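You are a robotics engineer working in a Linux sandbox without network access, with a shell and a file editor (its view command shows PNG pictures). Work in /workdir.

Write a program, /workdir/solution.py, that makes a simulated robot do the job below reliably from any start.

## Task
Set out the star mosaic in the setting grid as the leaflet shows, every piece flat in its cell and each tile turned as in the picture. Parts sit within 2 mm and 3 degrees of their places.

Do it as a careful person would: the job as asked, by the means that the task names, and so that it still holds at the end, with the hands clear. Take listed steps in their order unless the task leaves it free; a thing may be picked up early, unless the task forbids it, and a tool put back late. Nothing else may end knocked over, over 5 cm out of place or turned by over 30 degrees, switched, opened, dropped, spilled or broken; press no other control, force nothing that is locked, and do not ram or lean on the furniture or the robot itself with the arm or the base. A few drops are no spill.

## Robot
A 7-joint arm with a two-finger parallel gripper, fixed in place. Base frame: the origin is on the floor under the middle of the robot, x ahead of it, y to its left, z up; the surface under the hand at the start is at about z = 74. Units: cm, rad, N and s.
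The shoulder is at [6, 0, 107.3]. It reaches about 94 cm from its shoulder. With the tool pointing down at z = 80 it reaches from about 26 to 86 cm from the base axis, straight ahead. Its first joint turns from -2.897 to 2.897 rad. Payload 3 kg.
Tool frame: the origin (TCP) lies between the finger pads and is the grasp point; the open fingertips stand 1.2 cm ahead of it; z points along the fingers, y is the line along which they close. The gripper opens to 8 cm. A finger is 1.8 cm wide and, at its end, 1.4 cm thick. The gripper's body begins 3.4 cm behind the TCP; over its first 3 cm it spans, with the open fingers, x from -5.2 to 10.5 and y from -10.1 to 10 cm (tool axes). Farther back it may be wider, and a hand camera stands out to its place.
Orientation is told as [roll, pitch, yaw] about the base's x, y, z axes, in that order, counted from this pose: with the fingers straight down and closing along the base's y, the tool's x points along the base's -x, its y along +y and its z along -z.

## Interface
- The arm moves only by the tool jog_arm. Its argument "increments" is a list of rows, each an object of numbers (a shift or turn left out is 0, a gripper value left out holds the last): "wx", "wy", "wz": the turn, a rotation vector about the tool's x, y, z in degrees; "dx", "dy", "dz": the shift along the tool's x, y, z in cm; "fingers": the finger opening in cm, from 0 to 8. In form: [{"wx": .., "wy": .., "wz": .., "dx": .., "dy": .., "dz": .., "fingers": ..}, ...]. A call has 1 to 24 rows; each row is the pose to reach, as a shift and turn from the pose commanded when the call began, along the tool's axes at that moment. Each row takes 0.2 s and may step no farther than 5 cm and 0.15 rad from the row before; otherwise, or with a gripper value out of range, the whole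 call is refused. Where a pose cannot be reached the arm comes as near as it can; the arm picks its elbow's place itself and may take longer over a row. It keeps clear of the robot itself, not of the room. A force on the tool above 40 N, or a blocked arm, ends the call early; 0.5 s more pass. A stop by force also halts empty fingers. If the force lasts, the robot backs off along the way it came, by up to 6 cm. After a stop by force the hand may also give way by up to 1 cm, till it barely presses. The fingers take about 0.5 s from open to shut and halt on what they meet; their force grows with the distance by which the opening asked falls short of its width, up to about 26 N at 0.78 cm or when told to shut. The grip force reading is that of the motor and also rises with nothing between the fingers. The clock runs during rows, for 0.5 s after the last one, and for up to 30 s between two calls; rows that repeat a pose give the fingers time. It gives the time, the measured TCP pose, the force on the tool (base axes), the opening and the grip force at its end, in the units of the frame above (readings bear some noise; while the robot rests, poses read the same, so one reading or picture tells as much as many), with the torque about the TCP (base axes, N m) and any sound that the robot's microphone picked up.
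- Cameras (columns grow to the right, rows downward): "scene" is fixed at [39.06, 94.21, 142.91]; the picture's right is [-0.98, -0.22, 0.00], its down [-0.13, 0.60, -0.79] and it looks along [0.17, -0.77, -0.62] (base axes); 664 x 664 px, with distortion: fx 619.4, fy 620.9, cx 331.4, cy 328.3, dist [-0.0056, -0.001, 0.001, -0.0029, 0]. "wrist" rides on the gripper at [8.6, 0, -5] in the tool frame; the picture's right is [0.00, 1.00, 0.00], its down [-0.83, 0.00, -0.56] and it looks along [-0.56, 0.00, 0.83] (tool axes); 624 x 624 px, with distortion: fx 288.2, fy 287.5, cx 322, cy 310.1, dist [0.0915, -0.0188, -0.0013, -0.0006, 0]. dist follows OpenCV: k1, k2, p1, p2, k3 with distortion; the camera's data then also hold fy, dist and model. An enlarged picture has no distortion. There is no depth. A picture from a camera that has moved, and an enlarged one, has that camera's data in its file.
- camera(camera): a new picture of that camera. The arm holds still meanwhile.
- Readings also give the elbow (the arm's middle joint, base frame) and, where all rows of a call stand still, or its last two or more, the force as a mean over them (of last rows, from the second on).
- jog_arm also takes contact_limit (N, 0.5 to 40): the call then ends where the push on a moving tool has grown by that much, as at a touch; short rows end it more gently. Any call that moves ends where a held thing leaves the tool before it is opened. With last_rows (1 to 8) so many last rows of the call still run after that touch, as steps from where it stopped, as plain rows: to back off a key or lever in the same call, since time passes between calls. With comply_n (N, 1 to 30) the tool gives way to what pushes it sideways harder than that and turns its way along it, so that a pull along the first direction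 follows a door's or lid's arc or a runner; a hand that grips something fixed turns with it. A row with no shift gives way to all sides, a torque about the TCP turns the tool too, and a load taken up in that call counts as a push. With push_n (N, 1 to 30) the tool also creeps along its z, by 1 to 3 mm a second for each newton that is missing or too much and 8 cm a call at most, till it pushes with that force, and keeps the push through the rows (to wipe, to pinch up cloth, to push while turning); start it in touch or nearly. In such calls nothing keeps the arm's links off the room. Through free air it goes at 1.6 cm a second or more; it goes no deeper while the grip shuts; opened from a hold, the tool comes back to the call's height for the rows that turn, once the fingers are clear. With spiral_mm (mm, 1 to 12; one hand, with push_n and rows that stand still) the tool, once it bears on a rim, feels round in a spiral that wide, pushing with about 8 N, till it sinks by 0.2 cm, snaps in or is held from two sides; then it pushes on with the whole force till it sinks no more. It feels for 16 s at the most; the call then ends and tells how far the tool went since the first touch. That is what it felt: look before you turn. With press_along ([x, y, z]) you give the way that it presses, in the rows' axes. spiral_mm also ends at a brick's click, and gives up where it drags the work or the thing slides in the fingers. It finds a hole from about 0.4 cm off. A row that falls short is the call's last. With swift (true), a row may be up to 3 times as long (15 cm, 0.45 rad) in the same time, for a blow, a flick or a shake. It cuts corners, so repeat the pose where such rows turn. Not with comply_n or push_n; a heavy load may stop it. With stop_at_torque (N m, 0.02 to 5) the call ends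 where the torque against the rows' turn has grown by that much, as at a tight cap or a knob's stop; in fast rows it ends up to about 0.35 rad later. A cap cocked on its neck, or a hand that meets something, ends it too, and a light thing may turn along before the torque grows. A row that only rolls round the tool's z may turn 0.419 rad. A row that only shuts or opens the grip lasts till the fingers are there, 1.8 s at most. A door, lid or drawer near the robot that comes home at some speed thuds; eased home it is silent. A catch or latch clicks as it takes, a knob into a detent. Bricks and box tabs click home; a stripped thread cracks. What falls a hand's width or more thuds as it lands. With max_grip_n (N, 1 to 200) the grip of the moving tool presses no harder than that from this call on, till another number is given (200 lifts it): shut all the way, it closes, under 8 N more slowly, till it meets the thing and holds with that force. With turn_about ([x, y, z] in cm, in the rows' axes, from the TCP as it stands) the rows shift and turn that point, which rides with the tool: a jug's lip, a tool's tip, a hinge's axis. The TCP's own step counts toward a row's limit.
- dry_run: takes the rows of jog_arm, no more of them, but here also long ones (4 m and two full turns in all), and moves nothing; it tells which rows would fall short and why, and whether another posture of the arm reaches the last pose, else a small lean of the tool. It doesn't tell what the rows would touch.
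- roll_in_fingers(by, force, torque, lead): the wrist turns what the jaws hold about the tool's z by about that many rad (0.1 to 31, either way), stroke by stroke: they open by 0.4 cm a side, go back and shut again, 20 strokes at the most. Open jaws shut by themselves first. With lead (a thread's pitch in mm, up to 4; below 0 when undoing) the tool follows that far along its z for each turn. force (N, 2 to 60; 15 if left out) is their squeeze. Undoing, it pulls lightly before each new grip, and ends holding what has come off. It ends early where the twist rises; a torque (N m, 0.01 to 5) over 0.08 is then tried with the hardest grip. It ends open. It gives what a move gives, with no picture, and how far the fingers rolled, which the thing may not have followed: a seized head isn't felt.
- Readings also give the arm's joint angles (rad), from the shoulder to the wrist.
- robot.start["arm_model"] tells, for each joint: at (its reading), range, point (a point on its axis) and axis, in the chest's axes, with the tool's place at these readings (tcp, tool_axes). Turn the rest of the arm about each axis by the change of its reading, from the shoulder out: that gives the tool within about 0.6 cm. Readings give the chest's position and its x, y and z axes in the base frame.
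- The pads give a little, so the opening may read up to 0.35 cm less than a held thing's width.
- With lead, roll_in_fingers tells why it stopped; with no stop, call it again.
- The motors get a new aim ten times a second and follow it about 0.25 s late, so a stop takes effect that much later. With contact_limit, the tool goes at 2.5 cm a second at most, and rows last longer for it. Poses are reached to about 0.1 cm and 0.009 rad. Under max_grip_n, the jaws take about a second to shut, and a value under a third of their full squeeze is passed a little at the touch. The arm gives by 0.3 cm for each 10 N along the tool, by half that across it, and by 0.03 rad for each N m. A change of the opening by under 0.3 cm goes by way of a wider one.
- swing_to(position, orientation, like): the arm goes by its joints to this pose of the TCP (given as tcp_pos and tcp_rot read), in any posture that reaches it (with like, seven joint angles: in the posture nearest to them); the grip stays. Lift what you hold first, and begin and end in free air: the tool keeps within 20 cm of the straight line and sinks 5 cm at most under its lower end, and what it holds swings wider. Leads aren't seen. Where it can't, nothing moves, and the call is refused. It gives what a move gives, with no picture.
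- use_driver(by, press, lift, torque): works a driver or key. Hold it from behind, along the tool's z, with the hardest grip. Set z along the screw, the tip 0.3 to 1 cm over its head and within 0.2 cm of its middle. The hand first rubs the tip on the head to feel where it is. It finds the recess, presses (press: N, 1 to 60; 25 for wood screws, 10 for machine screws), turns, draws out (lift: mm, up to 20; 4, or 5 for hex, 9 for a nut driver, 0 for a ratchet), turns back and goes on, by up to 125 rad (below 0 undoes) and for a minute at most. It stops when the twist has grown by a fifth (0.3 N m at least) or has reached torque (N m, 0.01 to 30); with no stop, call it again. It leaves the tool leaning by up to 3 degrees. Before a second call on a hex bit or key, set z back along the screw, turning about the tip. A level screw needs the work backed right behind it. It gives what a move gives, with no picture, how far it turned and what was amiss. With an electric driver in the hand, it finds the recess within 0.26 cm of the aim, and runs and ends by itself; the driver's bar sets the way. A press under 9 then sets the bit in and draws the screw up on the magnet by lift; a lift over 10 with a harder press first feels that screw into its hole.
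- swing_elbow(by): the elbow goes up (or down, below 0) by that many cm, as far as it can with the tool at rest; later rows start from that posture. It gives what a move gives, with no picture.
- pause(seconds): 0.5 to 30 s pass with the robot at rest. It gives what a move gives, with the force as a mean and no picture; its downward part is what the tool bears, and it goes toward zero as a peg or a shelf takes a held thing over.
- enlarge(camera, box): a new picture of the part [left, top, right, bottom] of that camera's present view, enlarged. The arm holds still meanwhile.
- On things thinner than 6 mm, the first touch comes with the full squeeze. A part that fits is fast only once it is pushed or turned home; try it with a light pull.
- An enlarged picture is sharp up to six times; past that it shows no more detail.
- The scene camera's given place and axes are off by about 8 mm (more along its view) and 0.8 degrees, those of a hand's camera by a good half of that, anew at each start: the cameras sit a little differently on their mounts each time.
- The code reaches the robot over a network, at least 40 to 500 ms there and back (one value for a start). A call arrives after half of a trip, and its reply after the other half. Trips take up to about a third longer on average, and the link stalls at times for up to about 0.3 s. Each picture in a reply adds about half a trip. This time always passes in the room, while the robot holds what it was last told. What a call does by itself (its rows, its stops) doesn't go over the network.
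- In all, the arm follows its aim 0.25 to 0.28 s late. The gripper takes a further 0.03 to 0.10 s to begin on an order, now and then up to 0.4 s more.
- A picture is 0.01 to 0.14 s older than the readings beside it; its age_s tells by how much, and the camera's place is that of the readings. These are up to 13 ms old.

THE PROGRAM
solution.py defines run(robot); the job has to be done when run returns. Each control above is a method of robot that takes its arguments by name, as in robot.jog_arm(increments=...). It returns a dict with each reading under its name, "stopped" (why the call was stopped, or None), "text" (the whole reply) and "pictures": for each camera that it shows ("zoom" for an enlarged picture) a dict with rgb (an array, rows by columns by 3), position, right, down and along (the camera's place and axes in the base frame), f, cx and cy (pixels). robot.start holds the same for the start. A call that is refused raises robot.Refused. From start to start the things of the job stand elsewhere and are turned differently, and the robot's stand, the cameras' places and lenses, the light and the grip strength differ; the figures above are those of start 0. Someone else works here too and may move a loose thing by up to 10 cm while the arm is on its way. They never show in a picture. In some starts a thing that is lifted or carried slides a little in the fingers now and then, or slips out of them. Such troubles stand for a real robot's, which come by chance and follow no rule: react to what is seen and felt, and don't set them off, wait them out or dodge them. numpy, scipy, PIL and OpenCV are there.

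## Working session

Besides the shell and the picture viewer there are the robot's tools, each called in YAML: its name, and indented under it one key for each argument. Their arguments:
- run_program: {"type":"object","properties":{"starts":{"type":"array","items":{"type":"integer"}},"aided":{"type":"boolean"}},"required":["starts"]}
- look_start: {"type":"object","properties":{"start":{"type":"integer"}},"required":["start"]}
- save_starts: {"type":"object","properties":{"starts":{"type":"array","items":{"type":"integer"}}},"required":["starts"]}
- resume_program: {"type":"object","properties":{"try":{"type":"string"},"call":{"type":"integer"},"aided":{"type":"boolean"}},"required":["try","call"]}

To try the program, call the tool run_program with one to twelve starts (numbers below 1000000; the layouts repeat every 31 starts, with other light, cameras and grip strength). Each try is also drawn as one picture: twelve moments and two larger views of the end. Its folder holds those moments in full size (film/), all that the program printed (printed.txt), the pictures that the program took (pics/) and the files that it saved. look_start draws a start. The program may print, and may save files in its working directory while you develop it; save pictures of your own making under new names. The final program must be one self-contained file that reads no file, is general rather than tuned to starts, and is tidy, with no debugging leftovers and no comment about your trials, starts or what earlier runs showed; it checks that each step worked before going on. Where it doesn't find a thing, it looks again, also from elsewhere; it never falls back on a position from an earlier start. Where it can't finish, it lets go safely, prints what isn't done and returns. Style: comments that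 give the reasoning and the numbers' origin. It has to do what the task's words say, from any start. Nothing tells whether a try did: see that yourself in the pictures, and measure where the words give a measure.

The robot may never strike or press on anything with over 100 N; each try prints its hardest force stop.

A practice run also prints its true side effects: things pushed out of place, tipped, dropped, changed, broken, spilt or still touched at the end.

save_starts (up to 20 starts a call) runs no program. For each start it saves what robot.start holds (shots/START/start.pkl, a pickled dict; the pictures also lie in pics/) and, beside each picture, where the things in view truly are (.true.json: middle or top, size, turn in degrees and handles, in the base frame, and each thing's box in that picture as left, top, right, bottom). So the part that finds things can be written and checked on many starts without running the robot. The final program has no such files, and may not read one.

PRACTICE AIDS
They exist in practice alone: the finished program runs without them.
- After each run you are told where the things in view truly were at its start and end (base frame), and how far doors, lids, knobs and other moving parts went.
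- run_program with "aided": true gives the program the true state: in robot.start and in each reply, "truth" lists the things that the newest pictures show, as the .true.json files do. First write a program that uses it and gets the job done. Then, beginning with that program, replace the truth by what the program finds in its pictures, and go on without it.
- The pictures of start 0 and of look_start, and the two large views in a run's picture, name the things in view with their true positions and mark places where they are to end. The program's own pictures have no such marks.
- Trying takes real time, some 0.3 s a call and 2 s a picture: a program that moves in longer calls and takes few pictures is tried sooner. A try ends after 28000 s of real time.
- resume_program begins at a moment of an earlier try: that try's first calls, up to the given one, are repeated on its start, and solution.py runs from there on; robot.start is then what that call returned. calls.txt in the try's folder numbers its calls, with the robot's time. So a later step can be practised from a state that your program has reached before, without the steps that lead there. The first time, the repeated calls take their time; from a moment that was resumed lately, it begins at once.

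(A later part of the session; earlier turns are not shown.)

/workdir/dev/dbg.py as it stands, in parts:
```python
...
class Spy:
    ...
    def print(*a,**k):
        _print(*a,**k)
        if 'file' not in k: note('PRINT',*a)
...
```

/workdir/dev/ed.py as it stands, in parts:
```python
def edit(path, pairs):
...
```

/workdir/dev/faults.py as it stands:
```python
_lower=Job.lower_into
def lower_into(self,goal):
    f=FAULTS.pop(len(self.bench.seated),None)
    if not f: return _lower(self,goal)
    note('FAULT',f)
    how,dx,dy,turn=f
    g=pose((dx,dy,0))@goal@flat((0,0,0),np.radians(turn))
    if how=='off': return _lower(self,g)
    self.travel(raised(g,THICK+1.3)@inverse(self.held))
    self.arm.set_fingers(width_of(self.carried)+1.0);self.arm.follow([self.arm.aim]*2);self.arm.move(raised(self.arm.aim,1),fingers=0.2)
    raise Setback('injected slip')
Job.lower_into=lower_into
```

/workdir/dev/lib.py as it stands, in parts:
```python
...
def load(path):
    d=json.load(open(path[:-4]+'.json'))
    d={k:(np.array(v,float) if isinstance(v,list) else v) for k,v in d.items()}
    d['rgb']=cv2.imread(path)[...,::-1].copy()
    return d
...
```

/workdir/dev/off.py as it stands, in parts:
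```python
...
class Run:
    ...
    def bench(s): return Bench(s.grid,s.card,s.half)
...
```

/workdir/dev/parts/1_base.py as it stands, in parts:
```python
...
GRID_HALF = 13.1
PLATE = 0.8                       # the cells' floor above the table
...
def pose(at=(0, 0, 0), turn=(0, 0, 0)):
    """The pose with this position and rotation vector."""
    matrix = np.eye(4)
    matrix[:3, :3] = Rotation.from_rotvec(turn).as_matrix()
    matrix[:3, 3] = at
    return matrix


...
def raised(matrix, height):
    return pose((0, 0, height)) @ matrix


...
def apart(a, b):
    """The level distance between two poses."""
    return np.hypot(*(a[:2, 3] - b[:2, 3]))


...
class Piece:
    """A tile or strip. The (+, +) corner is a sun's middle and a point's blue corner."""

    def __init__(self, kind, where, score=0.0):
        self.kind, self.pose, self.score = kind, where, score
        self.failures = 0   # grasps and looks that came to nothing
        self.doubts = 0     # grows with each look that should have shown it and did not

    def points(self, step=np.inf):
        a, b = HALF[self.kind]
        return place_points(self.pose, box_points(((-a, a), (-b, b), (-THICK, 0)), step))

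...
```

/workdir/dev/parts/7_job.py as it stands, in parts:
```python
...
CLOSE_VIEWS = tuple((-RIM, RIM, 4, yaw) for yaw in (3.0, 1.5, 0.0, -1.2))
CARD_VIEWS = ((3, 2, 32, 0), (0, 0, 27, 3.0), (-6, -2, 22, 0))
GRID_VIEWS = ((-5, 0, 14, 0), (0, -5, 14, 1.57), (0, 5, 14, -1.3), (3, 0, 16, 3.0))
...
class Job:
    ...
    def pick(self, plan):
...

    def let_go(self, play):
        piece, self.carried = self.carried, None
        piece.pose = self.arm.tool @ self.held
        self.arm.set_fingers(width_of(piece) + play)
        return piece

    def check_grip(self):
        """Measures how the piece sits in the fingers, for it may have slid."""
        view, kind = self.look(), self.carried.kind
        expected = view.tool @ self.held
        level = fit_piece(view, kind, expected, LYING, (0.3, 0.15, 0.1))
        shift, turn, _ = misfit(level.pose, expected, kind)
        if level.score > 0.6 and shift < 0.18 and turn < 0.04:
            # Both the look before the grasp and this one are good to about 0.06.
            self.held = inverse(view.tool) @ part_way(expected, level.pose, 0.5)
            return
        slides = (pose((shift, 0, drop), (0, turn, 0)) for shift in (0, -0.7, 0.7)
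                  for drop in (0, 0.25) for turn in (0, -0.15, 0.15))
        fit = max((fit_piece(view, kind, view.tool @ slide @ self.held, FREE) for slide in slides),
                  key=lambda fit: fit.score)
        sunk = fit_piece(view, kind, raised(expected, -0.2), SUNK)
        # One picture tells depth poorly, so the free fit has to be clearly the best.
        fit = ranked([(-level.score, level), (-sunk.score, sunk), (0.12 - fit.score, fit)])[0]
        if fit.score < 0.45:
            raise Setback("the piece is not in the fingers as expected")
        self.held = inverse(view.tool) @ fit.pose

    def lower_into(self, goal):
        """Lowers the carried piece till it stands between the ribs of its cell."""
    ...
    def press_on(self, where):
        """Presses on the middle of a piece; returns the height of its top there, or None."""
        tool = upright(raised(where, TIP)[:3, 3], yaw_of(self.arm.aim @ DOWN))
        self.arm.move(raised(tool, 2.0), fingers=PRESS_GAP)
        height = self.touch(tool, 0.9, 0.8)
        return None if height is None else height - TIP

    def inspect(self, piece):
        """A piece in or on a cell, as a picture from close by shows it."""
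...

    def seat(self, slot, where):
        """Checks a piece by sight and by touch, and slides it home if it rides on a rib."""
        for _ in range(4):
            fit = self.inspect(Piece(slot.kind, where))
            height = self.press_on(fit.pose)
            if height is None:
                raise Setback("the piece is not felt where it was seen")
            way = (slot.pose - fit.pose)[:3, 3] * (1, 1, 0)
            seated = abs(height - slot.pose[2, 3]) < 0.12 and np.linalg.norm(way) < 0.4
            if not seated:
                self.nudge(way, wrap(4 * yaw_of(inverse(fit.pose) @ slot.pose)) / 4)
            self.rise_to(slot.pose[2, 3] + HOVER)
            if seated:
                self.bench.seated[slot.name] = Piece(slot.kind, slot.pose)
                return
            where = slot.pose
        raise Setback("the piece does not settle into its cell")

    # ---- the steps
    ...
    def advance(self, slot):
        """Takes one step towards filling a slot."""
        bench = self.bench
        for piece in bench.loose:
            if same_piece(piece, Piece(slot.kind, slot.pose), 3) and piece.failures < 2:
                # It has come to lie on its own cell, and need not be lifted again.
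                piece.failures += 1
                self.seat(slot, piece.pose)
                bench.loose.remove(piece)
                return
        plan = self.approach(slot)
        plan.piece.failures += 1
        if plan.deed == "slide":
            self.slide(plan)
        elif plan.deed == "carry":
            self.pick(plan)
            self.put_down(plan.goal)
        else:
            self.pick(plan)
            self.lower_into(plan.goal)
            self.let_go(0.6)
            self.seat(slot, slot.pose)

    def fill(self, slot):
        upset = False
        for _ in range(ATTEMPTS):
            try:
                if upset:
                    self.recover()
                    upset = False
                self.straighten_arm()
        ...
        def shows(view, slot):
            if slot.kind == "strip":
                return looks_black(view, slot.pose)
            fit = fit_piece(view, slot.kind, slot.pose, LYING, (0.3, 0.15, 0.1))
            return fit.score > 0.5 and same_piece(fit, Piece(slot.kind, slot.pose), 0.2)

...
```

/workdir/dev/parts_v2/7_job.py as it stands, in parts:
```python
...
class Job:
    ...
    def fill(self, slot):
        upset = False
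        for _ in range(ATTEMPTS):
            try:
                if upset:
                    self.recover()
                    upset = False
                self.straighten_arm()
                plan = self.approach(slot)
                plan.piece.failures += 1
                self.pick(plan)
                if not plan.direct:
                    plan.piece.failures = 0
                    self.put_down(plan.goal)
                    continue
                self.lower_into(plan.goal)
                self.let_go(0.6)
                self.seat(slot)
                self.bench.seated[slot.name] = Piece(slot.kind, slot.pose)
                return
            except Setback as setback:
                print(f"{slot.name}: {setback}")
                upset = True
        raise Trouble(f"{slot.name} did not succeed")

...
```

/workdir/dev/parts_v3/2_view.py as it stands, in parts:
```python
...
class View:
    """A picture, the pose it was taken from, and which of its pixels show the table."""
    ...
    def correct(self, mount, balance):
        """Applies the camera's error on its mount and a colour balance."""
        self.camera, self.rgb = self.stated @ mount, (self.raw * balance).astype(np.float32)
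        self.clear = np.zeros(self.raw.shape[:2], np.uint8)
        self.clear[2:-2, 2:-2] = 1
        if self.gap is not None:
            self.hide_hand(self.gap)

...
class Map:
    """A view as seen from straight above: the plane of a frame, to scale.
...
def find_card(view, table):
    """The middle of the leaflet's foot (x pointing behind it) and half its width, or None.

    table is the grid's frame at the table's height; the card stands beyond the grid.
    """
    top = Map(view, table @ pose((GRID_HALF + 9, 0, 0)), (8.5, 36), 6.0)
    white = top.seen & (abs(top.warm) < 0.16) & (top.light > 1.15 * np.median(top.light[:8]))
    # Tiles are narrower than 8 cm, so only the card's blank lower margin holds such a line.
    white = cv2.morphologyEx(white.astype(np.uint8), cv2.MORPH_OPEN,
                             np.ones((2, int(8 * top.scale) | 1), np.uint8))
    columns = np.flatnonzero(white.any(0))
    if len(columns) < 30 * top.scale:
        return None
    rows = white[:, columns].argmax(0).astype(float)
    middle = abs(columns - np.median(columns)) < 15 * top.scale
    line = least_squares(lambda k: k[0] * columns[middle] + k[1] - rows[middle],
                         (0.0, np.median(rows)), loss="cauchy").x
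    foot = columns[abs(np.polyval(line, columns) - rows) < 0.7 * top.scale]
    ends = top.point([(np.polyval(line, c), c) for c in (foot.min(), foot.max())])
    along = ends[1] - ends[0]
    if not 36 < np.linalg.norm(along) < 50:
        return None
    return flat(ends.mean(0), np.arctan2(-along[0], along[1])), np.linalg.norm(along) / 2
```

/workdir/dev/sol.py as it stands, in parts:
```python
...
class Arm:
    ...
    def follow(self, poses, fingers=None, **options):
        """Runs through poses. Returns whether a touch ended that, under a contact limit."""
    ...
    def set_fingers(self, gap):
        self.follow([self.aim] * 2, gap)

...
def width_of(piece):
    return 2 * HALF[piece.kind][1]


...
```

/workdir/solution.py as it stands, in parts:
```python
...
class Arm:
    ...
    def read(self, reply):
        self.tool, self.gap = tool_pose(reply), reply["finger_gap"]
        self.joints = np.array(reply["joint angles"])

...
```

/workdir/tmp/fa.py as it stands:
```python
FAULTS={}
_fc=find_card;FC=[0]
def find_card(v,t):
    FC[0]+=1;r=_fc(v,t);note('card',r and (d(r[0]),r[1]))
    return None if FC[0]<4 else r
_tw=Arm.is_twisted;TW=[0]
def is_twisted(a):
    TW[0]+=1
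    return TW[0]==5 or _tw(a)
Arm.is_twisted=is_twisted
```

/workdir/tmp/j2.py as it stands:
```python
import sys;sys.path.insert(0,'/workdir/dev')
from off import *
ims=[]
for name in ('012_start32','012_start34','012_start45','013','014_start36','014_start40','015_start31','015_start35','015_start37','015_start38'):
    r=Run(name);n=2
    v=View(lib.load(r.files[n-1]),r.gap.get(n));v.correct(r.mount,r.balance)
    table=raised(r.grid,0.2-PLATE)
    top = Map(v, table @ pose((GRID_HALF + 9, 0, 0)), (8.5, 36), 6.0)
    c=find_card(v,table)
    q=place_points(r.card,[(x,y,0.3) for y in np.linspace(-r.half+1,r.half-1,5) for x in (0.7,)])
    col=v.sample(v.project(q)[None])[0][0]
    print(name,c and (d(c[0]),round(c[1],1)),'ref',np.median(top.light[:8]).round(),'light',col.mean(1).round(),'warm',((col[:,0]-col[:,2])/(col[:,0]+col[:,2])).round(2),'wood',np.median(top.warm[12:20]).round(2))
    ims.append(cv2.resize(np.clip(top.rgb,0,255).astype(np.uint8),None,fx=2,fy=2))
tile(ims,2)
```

View /workdir/tmp/a.png

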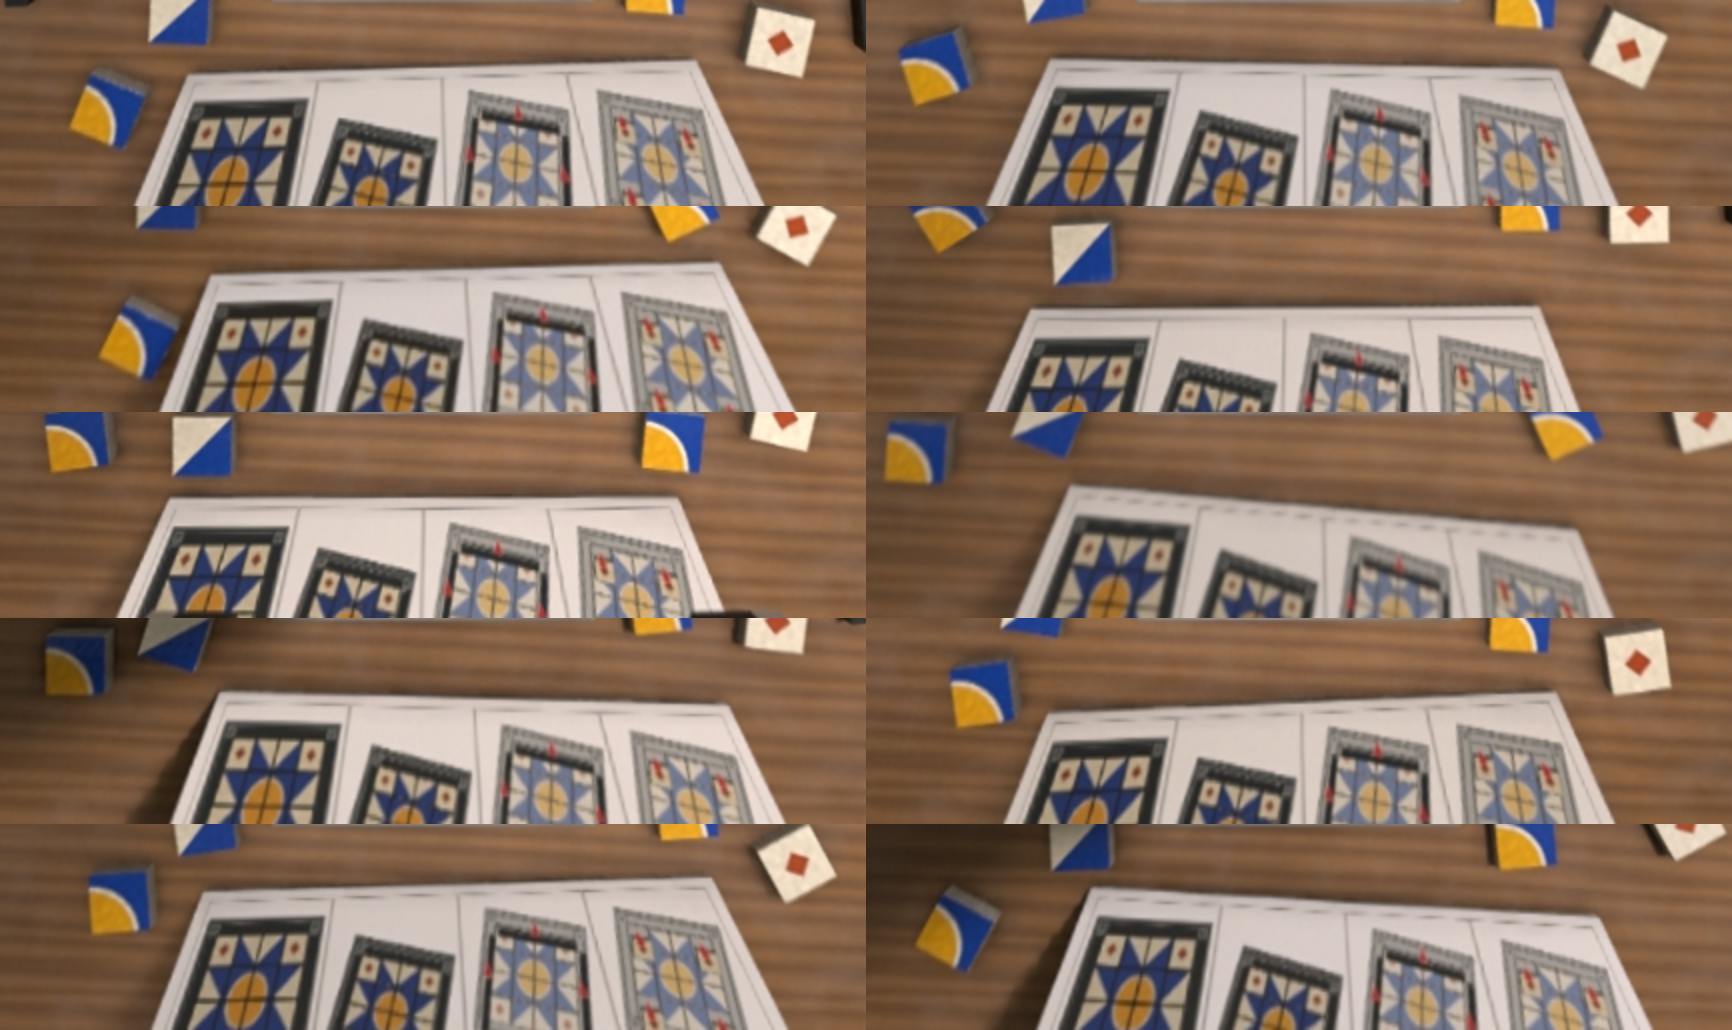

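```bash
cd /workdir; cat > tmp/e.py <<'E'
import sys;sys.path.insert(0,'/workdir/dev')
from ed import edit
edit('2_view.py',[('''    top = Map(view, table @ pose((GRID_HALF + 9, 0, 0)), (8.5, 36), 6.0)
''','''    # The map begins 2 beyond the grid, whose rim is nearly as pale as the card.
    top = Map(view, table @ pose((GRID_HALF + 11, 0, 0)), (9, 36), 6.0)
''')])
edit('7_job.py',[("CARD_VIEWS = ((3, 2, 32, 0), (0, 0, 27, 3.0), (-6, -2, 22, 0))","CARD_VIEWS = ((3, 2, 32, 0), (1, -6, 30, 0), (1, 8, 30, 0))"),
(('''    def let_go(self, play):''','''    def check_grip'''),'''    def let_go(self, play):
        """Opens by play more than the piece's width. Returns the piece where it was let go."""
        piece, self.carried = self.carried, None
        piece.pose = self.arm.tool @ self.held
        # Fingertips that rest on a neighbour could catch on its edge as they open.
        self.arm.follow([raised(self.arm.aim, 0.06)])
        self.arm.set_fingers(width_of(piece) + play)
        return piece

'''),
(('''    def seat(self, slot, where):''','''            height = self.press_on(fit.pose)'''),'''    def seat(self, slot, piece=None):
        """Checks a piece by sight and by touch, and slides it home if it rides on a rib."""
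        for _ in range(4):
            fit = self.inspect(piece or Piece(slot.kind, slot.pose))
'''),
('''                return
            where = slot.pose
''','''                return
            piece = None
'''),
('''                self.seat(slot, piece.pose)
''','''                self.seat(slot, piece)
'''),
('''            self.pick(plan)
            self.lower_into(plan.goal)
            self.let_go(0.6)
            self.seat(slot, slot.pose)

''','''            self.pick(plan)
            self.set_in(slot, plan.goal)

    def set_in(self, slot, goal):
        try:
            self.lower_into(goal)
            self.let_go(0.6)
            self.seat(slot)
        except Setback:
            if apart(self.arm.aim, slot.pose) < 6:
                # A piece may lie in the cell all the same, and there it hardly shows.
                self.bench.loose.append(Piece(slot.kind, slot.pose, failures=1, doubts=1))
            raise

'''),
('''                    self.seat(slot, slot.pose)
''','''                    self.seat(slot)
''')])
edit('1_base.py',[(('''    def __init__(self, kind, where, score=0.0):''','''    def points('''),'''    def __init__(self, kind, where, score=0.0, failures=0, doubts=0):
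        self.kind, self.pose, self.score = kind, where, score
        self.failures = failures   # grasps and looks that came to nothing
        self.doubts = doubts       # grows with each look that should have shown it and did not

''')])
E
python tmp/e.py; dev/build.sh; python tmp/j2.py | cut -c1-100; cat > tmp/j3.py <<'E'
import sys;sys.path.insert(0,'/workdir/dev')
from off import *
for f in sorted(glob.glob('/workdir/runs/0*/log.pkl')):
    name=f.split('/')[-2]
    try: r=Run(name);r.grid
    except Exception: continue
    out=[]
    for n in range(1,8):
        v=View(lib.load(r.files[n-1]),r.gap.get(n));v.correct(r.mount,r.balance)
        c=find_card(v,raised(r.grid,0.2-PLATE));out.append(c and '%.1f,%.1f,%.1f'%(*(c[0]-r.card)[:2,3],c[1]))
    print(name,*out)
E
python tmp/j3.py
```

```text
012_start32 ('[87.50 10.78 74.26] yaw 1.7 tilt 0.0,0.0', np.float64(21.5)) ref 105.0 light [169. 170
012_start34 ('[87.32 10.50 74.24] yaw -1.0 tilt -0.0,0.0', np.float64(21.5)) ref 106.0 light [155. 1
012_start45 ('[87.22 12.76 74.23] yaw 1.5 tilt 0.0,0.0', np.float64(21.4)) ref 101.0 light [189. 174
013 ('[90.48 8.85 74.23] yaw 0.2 tilt 0.0,0.0', np.float64(21.5)) ref 105.0 light [171. 155. 171. 16
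014_start36 ('[89.09 9.29 74.23] yaw 0.0 tilt 0.0,0.0', np.float64(21.4)) ref 106.0 light [186. 171.
014_start40 ('[72.10 -54.93 74.22] yaw -50.0 tilt -0.0,0.0', np.float64(21.5)) ref 102.0 light [170.
015_start31 ('[88.67 13.43 74.24] yaw -1.5 tilt -0.0,0.0', np.float64(21.5)) ref 98.0 light [159. 18
015_start35 ('[89.03 10.33 74.23] yaw 2.4 tilt 0.0,0.0', np.float64(21.4)) ref 103.0 light [153. 164
015_start37 ('[86.92 12.14 74.24] yaw 1.5 tilt 0.0,0.0', np.float64(21.4)) ref 101.0 light [160. 177
015_start38 ('[88.50 13.89 74.22] yaw -3.2 tilt -0.0,0.0', np.float64(21.4)) ref 93.0 light [165. 17
008_start1 0.2,0.1,21.4 0.1,0.2,21.5 0.2,-0.5,21.5 0.2,-0.5,20.3 None None None
009_start2 -0.0,-0.4,21.8 -0.2,-0.4,21.6 0.1,-1.4,21.8 0.3,0.6,21.8 None None None
009_start7 0.1,-0.2,21.2 0.1,0.1,21.5 0.1,-0.3,21.4 None None None None
010_start1 0.1,0.0,21.4 0.0,0.0,21.4 0.1,-0.5,21.6 0.1,-0.5,20.3 None None None
010_start2 0.3,0.1,21.4 0.2,0.1,21.4 0.3,-0.5,21.5 0.3,0.7,21.3 None None None
010_start3 0.2,-0.0,21.5 0.1,-0.0,21.5 0.2,-0.6,21.4 0.2,-0.3,20.5 None 0.1,2.3,20.0 None
011_start1 0.2,-0.1,21.4 0.1,0.0,21.5 0.1,-0.5,21.5 0.2,-0.7,20.2 None None None
012_start32 0.1,0.0,21.4 0.0,0.1,21.5 0.2,-0.5,21.4 0.1,-0.7,20.1 None None None
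012_start34 0.3,0.2,21.4 0.1,0.1,21.5 0.2,-0.5,21.4 0.2,-0.1,20.5 None 0.1,2.3,20.1 None
012_start45 0.1,-0.0,21.4 0.0,-0.0,21.4 0.2,-0.6,21.5 None None -0.1,1.2,20.9 None
013_start33 0.1,-0.1,18.8 0.0,0.0,21.5 0.2,-0.6,21.4 0.0,0.6,21.4 None None None
014_start36 None 0.2,0.0,21.4 None 0.2,0.4,21.2 None None None
014_start40 -2.5,-2.3,18.1 -0.0,-0.1,21.5 -0.4,-0.6,21.4 None None None None
015_start31 0.1,-0.0,21.5 0.1,-0.0,21.5 0.2,-0.7,21.5 None None None None
015_start35 0.1,0.2,21.4 0.1,0.0,21.4 0.4,-0.5,21.4 -0.0,1.1,19.3 None None None
015_start37 0.1,0.0,21.4 0.1,0.0,21.4 0.2,-0.6,21.5 0.1,-1.3,19.4 None None None
015_start38 0.1,0.0,21.5 -0.0,-0.0,21.4 0.1,-0.7,21.5 -0.0,-1.8,19.0 None None None
```

```bash
cd /workdir; cat > tmp/e.py <<'E'
import sys;sys.path.insert(0,'/workdir/dev')
from ed import edit
edit('2_view.py',[('''    if not 36 < np.linalg.norm(along) < 50:
''','''    if not 41 < np.linalg.norm(along) < 46:   # A3 is 42 wide; less means that an end is hidden
''')])
E
python tmp/e.py; echo "FAULTS={}" > tmp/fa.py; dev/build.sh dbg; cat tmp/fa.py dev/faults.py >> solution.py; python -c "import ast;ast.parse(open('solution.py').read())"; grep -n "seat\b\|seat(" dev/dbg.py dev/faults.py dev/parts/7_job.py
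```

```text
dev/parts/7_job.py:282:    def seat(self, slot, piece=None):
dev/parts/7_job.py:348:                self.seat(slot, piece)
dev/parts/7_job.py:366:            self.seat(slot)
dev/parts/7_job.py:453:                    self.seat(slot)
```

run_program:
  starts: [39,41,42,43,44,46,47,48]
  aided: true

```text
start 39: the program ran to its end; ended at 2208 s after 745 calls; force stops 0; side effects: none; picture: runs/016_start39/film.png
truly, at the start (base frame, cm): sun mosaic tile middle [49.4, 29.4, 74.5], turned 6.0 degrees; point mosaic tile middle [53.6, -17.7, 74.5], turned 76.0 degrees; point mosaic tile middle [66.0, 29.7, 74.5], turned 90.0 degrees; diamond mosaic tile middle [83.8, 39.9, 74.5], turned -103.0 degrees; border strip middle [75.3, 53.3, 74.5], turned 6.0 degrees; sun mosaic tile middle [65.1, -10.8, 74.5], turned 37.0 degrees; point mosaic tile middle [66.0, 37.9, 74.5], turned 109.0 degrees; point mosaic tile middle [55.0, -8.8, 74.5], turned 180.0 degrees; diamond mosaic tile middle [46.6, 19.9, 74.5], turned 14.0 degrees; border strip middle [71.4, 47.7, 74.5], turned 5.0 degrees; sun mosaic tile middle [81.6, 28.7, 74.5], turned 85.0 degrees; point mosaic tile middle [80.5, -11.8, 74.5], turned -177.0 degrees; point mosaic tile middle [61.6, -21.3, 74.5], turned 94.0 degrees; diamond mosaic tile middle [73.3, -8.2, 74.5], turned -86.0 degrees; border strip middle [76.4, -26.0, 74.5], turned -9.0 degrees; sun mosaic tile middle [91.9, -14.9, 74.5], turned 127.0 degrees
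truly, at the end (base frame, cm): point mosaic tile middle [53.6, -17.7, 74.5], turned 76.0 degrees; diamond mosaic tile middle [83.8, 39.9, 74.5], turned -103.0 degrees; border strip middle [75.3, 53.3, 74.5], turned 6.0 degrees; point mosaic tile middle [55.0, -8.8, 74.5], turned 180.0 degrees; border strip middle [71.4, 47.7, 74.5], turned 5.0 degrees; sun mosaic tile middle [81.6, 28.7, 74.5], turned 85.0 degrees; point mosaic tile middle [80.5, -11.8, 74.5], turned -177.0 degrees; point mosaic tile middle [61.6, -21.3, 74.5], turned 94.0 degrees; diamond mosaic tile middle [73.3, -8.2, 74.5], turned -86.0 degrees; border strip middle [76.4, -26.0, 74.5], turned -9.0 degrees; sun mosaic tile middle [91.9, -14.9, 74.5], turned 127.0 degrees; point mosaic tile middle [74.9, 38.8, 74.5], turned -91.0 degrees; point mosaic tile middle [73.4, -16.0, 74.5], turned -86.0 degrees; border strip middle [72.6, -34.2, 74.5], turned -10.0 degrees; sealed stock pack middle [106.4, -22.0, 76.8], turned -88.0 degrees; leaflet middle [95.9, 12.9, 87.3], turned -91.0 degrees

step 2, sun 3: no piece stays where it was seen
step 2, sun 3: no piece stays where it was seen
Traceback (most recent call last):
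  File "solution.py", line 1746, in work
    try: _work(self)
         ~~~~~^^^^^^
  File "solution.py", line 1656, in work
    self.fill(slot)
    ~~~~~~~~~^^^^^^
  File "solution.py", line 1711, in g
    r=f(self,*a,**k)
  File "solution.py", line 1587, in fill
    self.advance(slot)
    ~~~~~~~~~~~~^^^^^^
  File "solution.py", line 1557, in advance
    plan = self.approach(slot)
  File "solution.py", line 1711, in g
    r=f(self,*a,**k)
  File "solution.py", line 1711, in g
    r=f(self,*a,**k)
  File "solution.py", line 1538, in approach
    self.travel(lookout, fingers)
    ~~~~~~~~~~~^^^^^^^^^^^^^^^^^^
  File "solution.py", line 1343, in travel
    self.arm.follow(poses + [target] * 2, fingers)
    ~~~~~~~~~~~~~~~^^^^^^^^^^^^^^^^^^^^^^^^^^^^^^^
  File "solution.py", line 744, in follow
    reply = self.robot.jog_arm(increments=rows, **options)
  File "solution.py", line 1697, in call
    if s.t>CAP: raise RuntimeError('time cap')
                ^^^^^^^^^^^^^^^^^^^^^^^^^^^^^^
RuntimeError: time cap

Not done (RuntimeError('time cap')): step 2, sun 3; step 2, sun 4; step 3, point 1; step 3, point 2; step 3, point 3; step 3, point 4; step 4, point 1; step 4, point 2; step 4, point 3; step 4, point 4; step 5, diamond 1; step 5, diamond 2; step 5, diamond 3; step 5, diamond 4; step 6, strip 1; step 6, strip 2; step 6, strip 3; step 6, strip 4
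Traceback (most recent call last):
  File "solution.py", line 1759, in run
    try: _run(SPY)
         ~~~~^^^^^
  File "solution.py", line 1686, in run
    job.withdraw()
    ~~~~~~~~~~~~^^
  File "solution.py", line 1672, in withdraw
    self.rise_to(TABLE + 9, fingers=8)
    ~~~~~~~~~~~~^^^^^^^^^^^^^^^^^^^^^^
  File "solution.py", line 1347, in rise_to
    self.arm.move(raised(self.arm.aim, max(0.0, height - self.arm.aim[2, 3])), 1.5, fingers)
    ~~~~~~~~~~~~~^^^^^^^^^^^^^^^^^^^^^^^^^^^^^^^^^^^^^^^^^^^^^^^^^^^^^^^^^^^^^^^^^^^^^^^^^^^
  File "solution.py", line 761, in move
    self.follow(self.glide(self.aim, target, step), fingers)
    ~~~~~~~~~~~^^^^^^^^^^^^^^^^^^^^^^^^^^^^^^^^^^^^^^^^^^^^^
  File "solution.py", line 744, in follow
    reply = self.robot.jog_arm(increments=rows, **options)
  File "solution.py", line 1697, in call
    if s.t>CAP: raise RuntimeError('time cap')
                ^^^^^^^^^^^^^^^^^^^^^^^^^^^^^^
RuntimeError: time cap

robot time 2207.5 cpu 523 pics 184

start 41: the program ran to its end; ended at 1042 s after 534 calls; force stops 0; side effects: none; picture: runs/016_start41/film.png
truly, at the start (base frame, cm): sun mosaic tile middle [45.3, 30.4, 74.5], turned -2.0 degrees; point mosaic tile middle [49.8, -19.2, 74.5], turned 62.0 degrees; point mosaic tile middle [64.1, 29.2, 74.5], turned 99.0 degrees; diamond mosaic tile middle [79.7, 38.8, 74.5], turned -92.0 degrees; border strip middle [69.5, 55.3, 74.5], turned 14.0 degrees; sun mosaic tile middle [64.1, -8.6, 74.5], turned -24.0 degrees; point mosaic tile middle [57.5, 37.8, 74.5], turned 70.0 degrees; point mosaic tile middle [46.1, 0.8, 74.5], turned -164.0 degrees; diamond mosaic tile middle [45.7, 21.0, 74.5], turned 22.0 degrees; border strip middle [57.5,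 46.5, 74.5], turned 5.0 degrees; sun mosaic tile middle [81.9, 30.8, 74.5], turned 88.0 degrees; point mosaic tile middle [81.5, -10.5, 74.5], turned -161.0 degrees; point mosaic tile middle [58.1, -19.9, 74.5], turned 81.0 degrees; diamond mosaic tile middle [72.0, -11.5, 74.5], turned -85.0 degrees; border strip middle [61.1, -27.5, 74.5], turned 2.0 degrees; sun mosaic tile middle [83.3, -19.9, 74.5], turned 62.0 degrees
truly, at the end (base frame, cm): sun mosaic tile middle [70.8, 12.6, 75.3], turned 0.0 degrees; point mosaic tile middle [76.0, 7.4, 75.3], turned 0.0 degrees; point mosaic tile middle [65.6, 17.8, 75.3], turned 0.0 degrees; diamond mosaic tile middle [76.0, 2.2, 75.3], turned -90.0 degrees; border strip middle [68.2, -1.5, 75.3], turned 0.0 degrees; sun mosaic tile middle [65.6, 12.6, 75.3], turned 90.0 degrees; point mosaic tile middle [60.4, 7.4, 75.3], turned 90.0 degrees; point mosaic tile middle [70.8, 2.2, 75.3], turned -180.0 degrees; diamond mosaic tile middle [60.4, 17.8, 75.3], turned 0.0 degrees; border strip middle [68.2, 21.5, 75.3], turned 0.0 degrees; sun mosaic tile middle [70.8, 7.4, 75.3], turned -91.0 degrees; point mosaic tile middle [70.8, 17.8, 75.3], turned 90.0 degrees; point mosaic tile middle [65.6, 2.2, 75.3], turned -90.0 degrees; diamond mosaic tile middle [76.0, 17.8, 75.3], turned 0.0 degrees; border strip middle [79.7, 10.0, 75.3], turned 90.0 degrees; sun mosaic tile middle [65.6, 7.4, 75.3], turned -180.0 degrees
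step 2, sun 2: stopped in row 11: the held thing left the tool; the commanded pose is now the measured one
step 4, point 1: stopped in row 5: the held thing left the tool; the commanded pose is now the measured one
The mosaic is set out.
robot time 1041.6 cpu 123 pics 88

start 42: the program ran to its end; ended at 972 s after 497 calls; force stops 0; side effects: none; picture: runs/016_start42/film.png
truly, at the start (base frame, cm): sun mosaic tile middle [49.0, 29.2, 74.5], turned -9.0 degrees; point mosaic tile middle [55.4, -20.8, 74.5], turned 54.0 degrees; point mosaic tile middle [65.2, 29.8, 74.5], turned 84.0 degrees; diamond mosaic tile middle [81.5, 37.8, 74.5], turned -95.0 degrees; border strip middle [62.1, 54.2, 74.5], turned -20.0 degrees; sun mosaic tile middle [66.2, -10.1, 74.5], turned -12.0 degrees; point mosaic tile middle [56.9, 39.6, 74.5], turned 86.0 degrees; point mosaic tile middle [54.1, -8.8, 74.5], turned 173.0 degrees; diamond mosaic tile middle [49.0, 20.8, 74.5], turned -37.0 degrees; border strip middle [74.4, 43.8, 74.5], turned 2.0 degrees; sun mosaic tile middle [80.2, 30.0, 74.5], turned 92.0 degrees; point mosaic tile middle [81.1, -10.8, 74.5], turned -173.0 degrees; point mosaic tile middle [63.6, -17.0, 74.5], turned 91.0 degrees; diamond mosaic tile middle [73.5, -10.0, 74.5], turned -89.0 degrees; border strip middle [74.7, -24.5, 74.5], turned 4.0 degrees; sun mosaic tile middle [90.9, -17.2, 74.5], turned 66.0 degrees
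truly, at the end (base frame, cm): sun mosaic tile middle [70.8, 12.6, 75.3], turned 0.0 degrees; point mosaic tile middle [70.8, 17.8, 75.3], turned 89.0 degrees; point mosaic tile middle [60.4, 7.4, 75.3], turned 90.0 degrees; diamond mosaic tile middle [76.0, 2.2, 75.3], turned -90.0 degrees; border strip middle [68.2, 21.5, 75.3], turned 0.0 degrees; sun mosaic tile middle [65.6, 12.6, 75.3], turned 90.0 degrees; point mosaic tile middle [65.6, 2.2, 75.3], turned -90.0 degrees; point mosaic tile middle [70.8, 2.2, 75.3], turned -180.0 degrees; diamond mosaic tile middle [60.4, 2.2, 75.3], turned -90.0 degrees; border strip middle [68.2, -1.5, 75.3], turned 0.0 degrees; sun mosaic tile middle [70.8, 7.4, 75.3], turned -90.0 degrees; point mosaic tile middle [60.4, 12.6, 75.3], turned 180.0 degrees; point mosaic tile middle [76.0, 7.4, 75.3], turned 1.0 degrees; diamond mosaic tile middle [76.0, 17.8, 75.3], turned 0.0 degrees; border strip middle [79.7, 10.0, 75.3], turned 90.0 degrees; sun mosaic tile middle [65.6, 7.4, 75.3], turned 180.0 degrees
step 2, sun 2: a finger met something beside the piece
The mosaic is set out.
robot time 971.9 cpu 117 pics 86

start 43: the program ran to its end; ended at 969 s after 501 calls; force stops 0; side effects: none; picture: runs/016_start43/film.png
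truly, at the start (base frame, cm): sun mosaic tile middle [46.9, 28.6, 74.5], turned 3.0 degrees; point mosaic tile middle [47.3, -18.8, 74.5], turned 95.0 degrees; point mosaic tile middle [65.7, 30.7, 74.5], turned 89.0 degrees; diamond mosaic tile middle [82.9, 39.1, 74.5], turned -83.0 degrees; border strip middle [60.4, 52.4, 74.5], turned 6.0 degrees; sun mosaic tile middle [65.7, -7.9, 74.5], turned 7.0 degrees; point mosaic tile middle [57.1, 41.6, 74.5], turned 103.0 degrees; point mosaic tile middle [56.6, -9.1, 74.5], turned 157.0 degrees; diamond mosaic tile middle [46.6, 19.3, 74.5], turned 29.0 degrees; border strip middle [75.1, 46.5, 74.5], turned 1.0 degrees; sun mosaic tile middle [79.8, 31.9, 74.5], turned 93.0 degrees; point mosaic tile middle [80.8, -8.3, 74.5], turned -149.0 degrees; point mosaic tile middle [57.1, -19.4, 74.5], turned 104.0 degrees; diamond mosaic tile middle [73.1, -10.5, 74.5], turned -87.0 degrees; border strip middle [66.2, -26.7, 74.5], turned -7.0 degrees; sun mosaic tile middle [83.2, -20.8, 74.5], turned 104.0 degrees
truly, at the end (base frame, cm): sun mosaic tile middle [70.8, 12.6, 75.3], turned 0.0 degrees; point mosaic tile middle [60.4, 12.6, 75.3], turned 180.0 degrees; point mosaic tile middle [70.8, 17.8, 75.3], turned 90.0 degrees; diamond mosaic tile middle [76.0, 2.2, 75.3], turned -90.0 degrees; border strip middle [68.2, 21.5, 75.3], turned 0.0 degrees; sun mosaic tile middle [65.6, 12.6, 75.3], turned 90.0 degrees; point mosaic tile middle [65.6, 2.2, 75.3], turned -90.0 degrees; point mosaic tile middle [60.4, 7.4, 75.3], turned 90.0 degrees; diamond mosaic tile middle [60.4, 17.8, 75.3], turned 0.0 degrees; border strip middle [68.2, -1.5, 75.3], turned 0.0 degrees; sun mosaic tile middle [70.8, 7.4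, 75.3], turned -90.0 degrees; point mosaic tile middle [76.0, 7.4, 75.3], turned 0.0 degrees; point mosaic tile middle [70.8, 2.2, 75.3], turned -180.0 degrees; diamond mosaic tile middle [60.4, 2.2, 75.3], turned -90.0 degrees; border strip middle [56.7, 10.0, 75.3], turned 90.0 degrees; sun mosaic tile middle [65.6, 7.4, 75.3], turned -180.0 degrees
step 2, sun 3: the piece is not felt where it was seen
The mosaic is set out.
robot time 968.8 cpu 128 pics 85

start 44: the program ran to its end; ended at 938 s after 480 calls; force stops 0; side effects: none; picture: runs/016_start44/film.png
truly, at the start (base frame, cm): sun mosaic tile middle [52.8, 38.6, 74.5], turned -30.0 degrees; point mosaic tile middle [47.7, -16.5, 74.5], turned 55.0 degrees; point mosaic tile middle [65.3, 29.0, 74.5], turned 90.0 degrees; diamond mosaic tile middle [81.0, 41.7, 74.5], turned -75.0 degrees; border strip middle [63.7, 55.5, 74.5], turned 7.0 degrees; sun mosaic tile middle [64.5, -9.7, 74.5], turned -7.0 degrees; point mosaic tile middle [63.8, 38.0, 74.5], turned 78.0 degrees; point mosaic tile middle [54.3, -7.4, 74.5], turned 170.0 degrees; diamond mosaic tile middle [58.5, 27.9, 74.5], turned -5.0 degrees; border strip middle [56.6, 48.1, 74.5], turned 7.0 degrees; sun mosaic tile middle [80.5, 29.2, 74.5], turned 103.0 degrees; point mosaic tile middle [79.9, -11.8, 74.5], turned -180.0 degrees; point mosaic tile middle [64.6, -17.7, 74.5], turned 122.0 degrees; diamond mosaic tile middle [72.6, -10.8, 74.5], turned -94.0 degrees; border strip middle [71.9, -25.7, 74.5], turned -3.0 degrees; sun mosaic tile middle [85.2, -20.1, 74.5], turned 98.0 degrees
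truly, at the end (base frame, cm): sun mosaic tile middle [65.6, 12.6, 75.3], turned 90.0 degrees; point mosaic tile middle [76.0, 7.5, 75.3], turned 0.0 degrees; point mosaic tile middle [60.4, 7.5, 75.3], turned 90.0 degrees; diamond mosaic tile middle [76.0, 2.2, 75.3], turned -90.0 degrees; border strip middle [56.7, 10.0, 75.3], turned -90.0 degrees; sun mosaic tile middle [70.8, 12.6, 75.3], turned 0.0 degrees; point mosaic tile middle [70.8, 17.8, 75.3], turned 90.0 degrees; point mosaic tile middle [70.7, 2.3, 75.3], turned -180.0 degrees; diamond mosaic tile middle [60.4, 2.2, 75.3], turned 0.0 degrees; border strip middle [68.2, 21.5, 75.3], turned 0.0 degrees; sun mosaic tile middle [65.6, 7.4, 75.3], turned 179.0 degrees; point mosaic tile middle [76.0, 12.7, 75.3], turned -90.0 degrees; point mosaic tile middle [60.4, 12.6, 75.3], turned 180.0 degrees; diamond mosaic tile middle [76.0, 17.9, 75.3], turned -90.0 degrees; border strip middle [79.7, 10.0, 75.3], turned 90.0 degrees; sun mosaic tile middle [70.8, 7.4, 75.3], turned -90.0 degrees
The mosaic is set out.
robot time 938.2 cpu 101 pics 80

start 46: the program ran to its end; ended at 1057 s after 466 calls; force stops 0; side effects: none; picture: runs/016_start46/film.png
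truly, at the start (base frame, cm): sun mosaic tile middle [50.6, 39.2, 74.5], turned -29.0 degrees; point mosaic tile middle [53.2, -21.4, 74.5], turned 106.0 degrees; point mosaic tile middle [63.7, 30.3, 74.5], turned 93.0 degrees; diamond mosaic tile middle [81.2, 38.2, 74.5], turned -72.0 degrees; border strip middle [66.4, 52.3, 74.5], turned -12.0 degrees; sun mosaic tile middle [64.0, -10.9, 74.5], turned -15.0 degrees; point mosaic tile middle [64.7, 38.7, 74.5], turned 91.0 degrees; point mosaic tile middle [46.8, -2.8, 74.5], turned -159.0 degrees; diamond mosaic tile middle [55.4, 30.9, 74.5], turned -19.0 degrees; border strip middle [69.5, 44.2, 74.5], turned -1.0 degrees; sun mosaic tile middle [80.3, 28.0, 74.5], turned 88.0 degrees; point mosaic tile middle [83.3, -8.2, 74.5], turned 154.0 degrees; point mosaic tile middle [64.1, -18.4, 74.5], turned 96.0 degrees; diamond mosaic tile middle [75.2, -8.1, 74.5], turned -102.0 degrees; border strip middle [71.5, -26.1, 74.5], turned -10.0 degrees; sun mosaic tile middle [83.5, -16.0, 74.5], turned 84.0 degrees
truly, at the end (base frame, cm): sun mosaic tile middle [65.6, 12.6, 75.3], turned 90.0 degrees; point mosaic tile middle [76.0, 7.4, 75.3], turned 0.0 degrees; point mosaic tile middle [60.4, 7.5, 75.3], turned 90.0 degrees; diamond mosaic tile middle [76.0, 2.2, 75.3], turned -91.0 degrees; border strip middle [68.2, 21.6, 75.3], turned 0.0 degrees; sun mosaic tile middle [70.8, 12.6, 75.3], turned 0.0 degrees; point mosaic tile middle [70.8, 17.8, 75.3], turned 90.0 degrees; point mosaic tile middle [65.6, 17.9, 75.3], turned 0.0 degrees; diamond mosaic tile middle [60.4, 2.2, 75.3], turned -90.0 degrees; border strip middle [68.2, -1.5, 75.3], turned 0.0 degrees; sun mosaic tile middle [65.6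, 7.4, 75.3], turned 180.0 degrees; point mosaic tile middle [65.6, 2.3, 75.3], turned -90.0 degrees; point mosaic tile middle [70.8, 2.2, 75.3], turned -180.0 degrees; diamond mosaic tile middle [76.0, 17.9, 75.3], turned -90.0 degrees; border strip middle [79.7, 10.1, 75.3], turned 90.0 degrees; sun mosaic tile middle [70.8, 7.4, 75.3], turned -90.0 degrees
The mosaic is set out.
robot time 1057.0 cpu 110 pics 79

start 47: the program ran to its end; ended at 936 s after 477 calls; force stops 0; side effects: none; picture: runs/016_start47/film.png
truly, at the start (base frame, cm): sun mosaic tile middle [48.8, 34.9, 74.5], turned 32.0 degrees; point mosaic tile middle [48.1, -5.4, 74.5], turned 86.0 degrees; point mosaic tile middle [65.2, 31.4, 74.5], turned 81.0 degrees; diamond mosaic tile middle [82.0, 37.5, 74.5], turned -80.0 degrees; border strip middle [66.4, 51.3, 74.5], turned -10.0 degrees; sun mosaic tile middle [64.0, -8.9, 74.5], turned -7.0 degrees; point mosaic tile middle [65.7, 39.0, 74.5], turned 96.0 degrees; point mosaic tile middle [55.4, -8.5, 74.5], turned 178.0 degrees; diamond mosaic tile middle [46.8, 25.6, 74.5], turned -10.0 degrees; border strip middle [68.2, 45.2, 74.5], turned 0.0 degrees; sun mosaic tile middle [83.2, 28.5, 74.5], turned 84.0 degrees; point mosaic tile middle [83.5, -11.8, 74.5], turned 179.0 degrees; point mosaic tile middle [62.8, -18.6, 74.5], turned 103.0 degrees; diamond mosaic tile middle [76.1, -9.1, 74.5], turned -99.0 degrees; border strip middle [65.3, -25.2, 74.5], turned -7.0 degrees; sun mosaic tile middle [91.1, -17.7, 74.5], turned 113.0 degrees
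truly, at the end (base frame, cm): sun mosaic tile middle [70.8, 12.6, 75.3], turned 0.0 degrees; point mosaic tile middle [76.0, 7.4, 75.3], turned 0.0 degrees; point mosaic tile middle [60.4, 7.4, 75.3], turned 90.0 degrees; diamond mosaic tile middle [76.0, 2.2, 75.3], turned -90.0 degrees; border strip middle [68.2, -1.5, 75.3], turned 0.0 degrees; sun mosaic tile middle [65.6, 12.6, 75.3], turned 90.0 degrees; point mosaic tile middle [70.8, 17.8, 75.3], turned 90.0 degrees; point mosaic tile middle [76.0, 12.6, 75.3], turned -90.0 degrees; diamond mosaic tile middle [60.4, 17.8, 75.3], turned 1.0 degrees; border strip middle [68.2, 21.5, 75.3], turned 0.0 degrees; sun mosaic tile middle [70.8, 7.4, 75.3], turned -90.0 degrees; point mosaic tile middle [60.4, 12.6, 75.3], turned 180.0 degrees; point mosaic tile middle [65.6, 2.2, 75.3], turned -90.0 degrees; diamond mosaic tile middle [76.0, 17.8, 75.3], turned -90.0 degrees; border strip middle [56.7, 10.0, 75.3], turned 90.0 degrees; sun mosaic tile middle [65.6, 7.4, 75.3], turned -180.0 degrees
The mosaic is set out.
robot time 936.2 cpu 90 pics 80

start 48: the program ran to its end; ended at 1380 s after 668 calls; force stops 2, the hardest at 40 N; side effects: none; picture: runs/016_start48/film.png
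truly, at the start (base frame, cm): sun mosaic tile middle [42.6, 33.4, 74.5], turned -1.0 degrees; point mosaic tile middle [46.9, -9.6, 74.5], turned 72.0 degrees; point mosaic tile middle [64.7, 29.2, 74.5], turned 73.0 degrees; diamond mosaic tile middle [83.3, 39.7, 74.5], turned -74.0 degrees; border strip middle [59.1, 51.0, 74.5], turned -6.0 degrees; sun mosaic tile middle [66.1, -9.9, 74.5], turned 10.0 degrees; point mosaic tile middle [64.0, 37.6, 74.5], turned 95.0 degrees; point mosaic tile middle [54.7, -12.8, 74.5], turned 178.0 degrees; diamond mosaic tile middle [50.1, 24.9, 74.5], turned -24.0 degrees; border strip middle [65.5, 44.7, 74.5], turned -6.0 degrees; sun mosaic tile middle [80.2, 32.1, 74.5], turned 96.0 degrees; point mosaic tile middle [80.1, -9.2, 74.5], turned -173.0 degrees; point mosaic tile middle [63.2, -19.4, 74.5], turned 78.0 degrees; diamond mosaic tile middle [73.1, -9.1, 74.5], turned -89.0 degrees; border strip middle [66.8, -25.9, 74.5], turned -3.0 degrees; sun mosaic tile middle [85.6, -20.0, 74.5], turned 75.0 degrees
truly, at the end (base frame, cm): sun mosaic tile middle [70.8, 12.6, 75.3], turned 0.0 degrees; point mosaic tile middle [60.4, 7.4, 75.3], turned 90.0 degrees; point mosaic tile middle [65.6, 17.8, 75.3], turned 0.0 degrees; diamond mosaic tile middle [76.0, 2.2, 75.3], turned -90.0 degrees; border strip middle [68.2, -1.5, 75.3], turned -180.0 degrees; sun mosaic tile middle [65.6, 12.6, 75.3], turned 90.0 degrees; point mosaic tile middle [60.4, 12.6, 75.3], turned 180.0 degrees; point mosaic tile middle [70.8, 2.2, 75.3], turned -180.0 degrees; diamond mosaic tile middle [60.4, 17.8, 75.3], turned 0.0 degrees; border strip middle [68.2, 21.5, 75.3], turned 0.0 degrees; sun mosaic tile middle [65.6,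 7.4, 75.3], turned 180.0 degrees; point mosaic tile middle [76.0, 7.4, 75.3], turned -1.0 degrees; point mosaic tile middle [70.8, 17.8, 75.3], turned 90.0 degrees; diamond mosaic tile middle [76.0, 17.8, 75.3], turned -90.0 degrees; border strip middle [79.7, 10.0, 75.3], turned 90.0 degrees; sun mosaic tile middle [70.8, 7.4, 75.3], turned -90.0 degrees
step 3, point 3: stopped in row 13: the held thing left the tool; the commanded pose is now the measured one
step 6, strip 3: the piece is not seen at its cell
step 6, strip 3: the piece is not felt where it was seen
step 6, strip 3: the fingers did not close on the piece's width
step 6, strip 3: the piece is not felt where it was seen
step 6, strip 3: the fingers did not close on the piece's width
step 6, strip 3: the piece does not go down into its cell
step 6, strip 3: stopped in row 18: the force on the tool passed its limit at 40 N (the readings are from after the stop); the commanded pose is now the measured one
step 6, strip 3: stopped in row 2: the force on the tool passed its limit at 40 N (the readings are from after the stop); the commanded pose is now the measured one
The mosaic is set out.
robot time 1379.7 cpu 200 pics 112
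```

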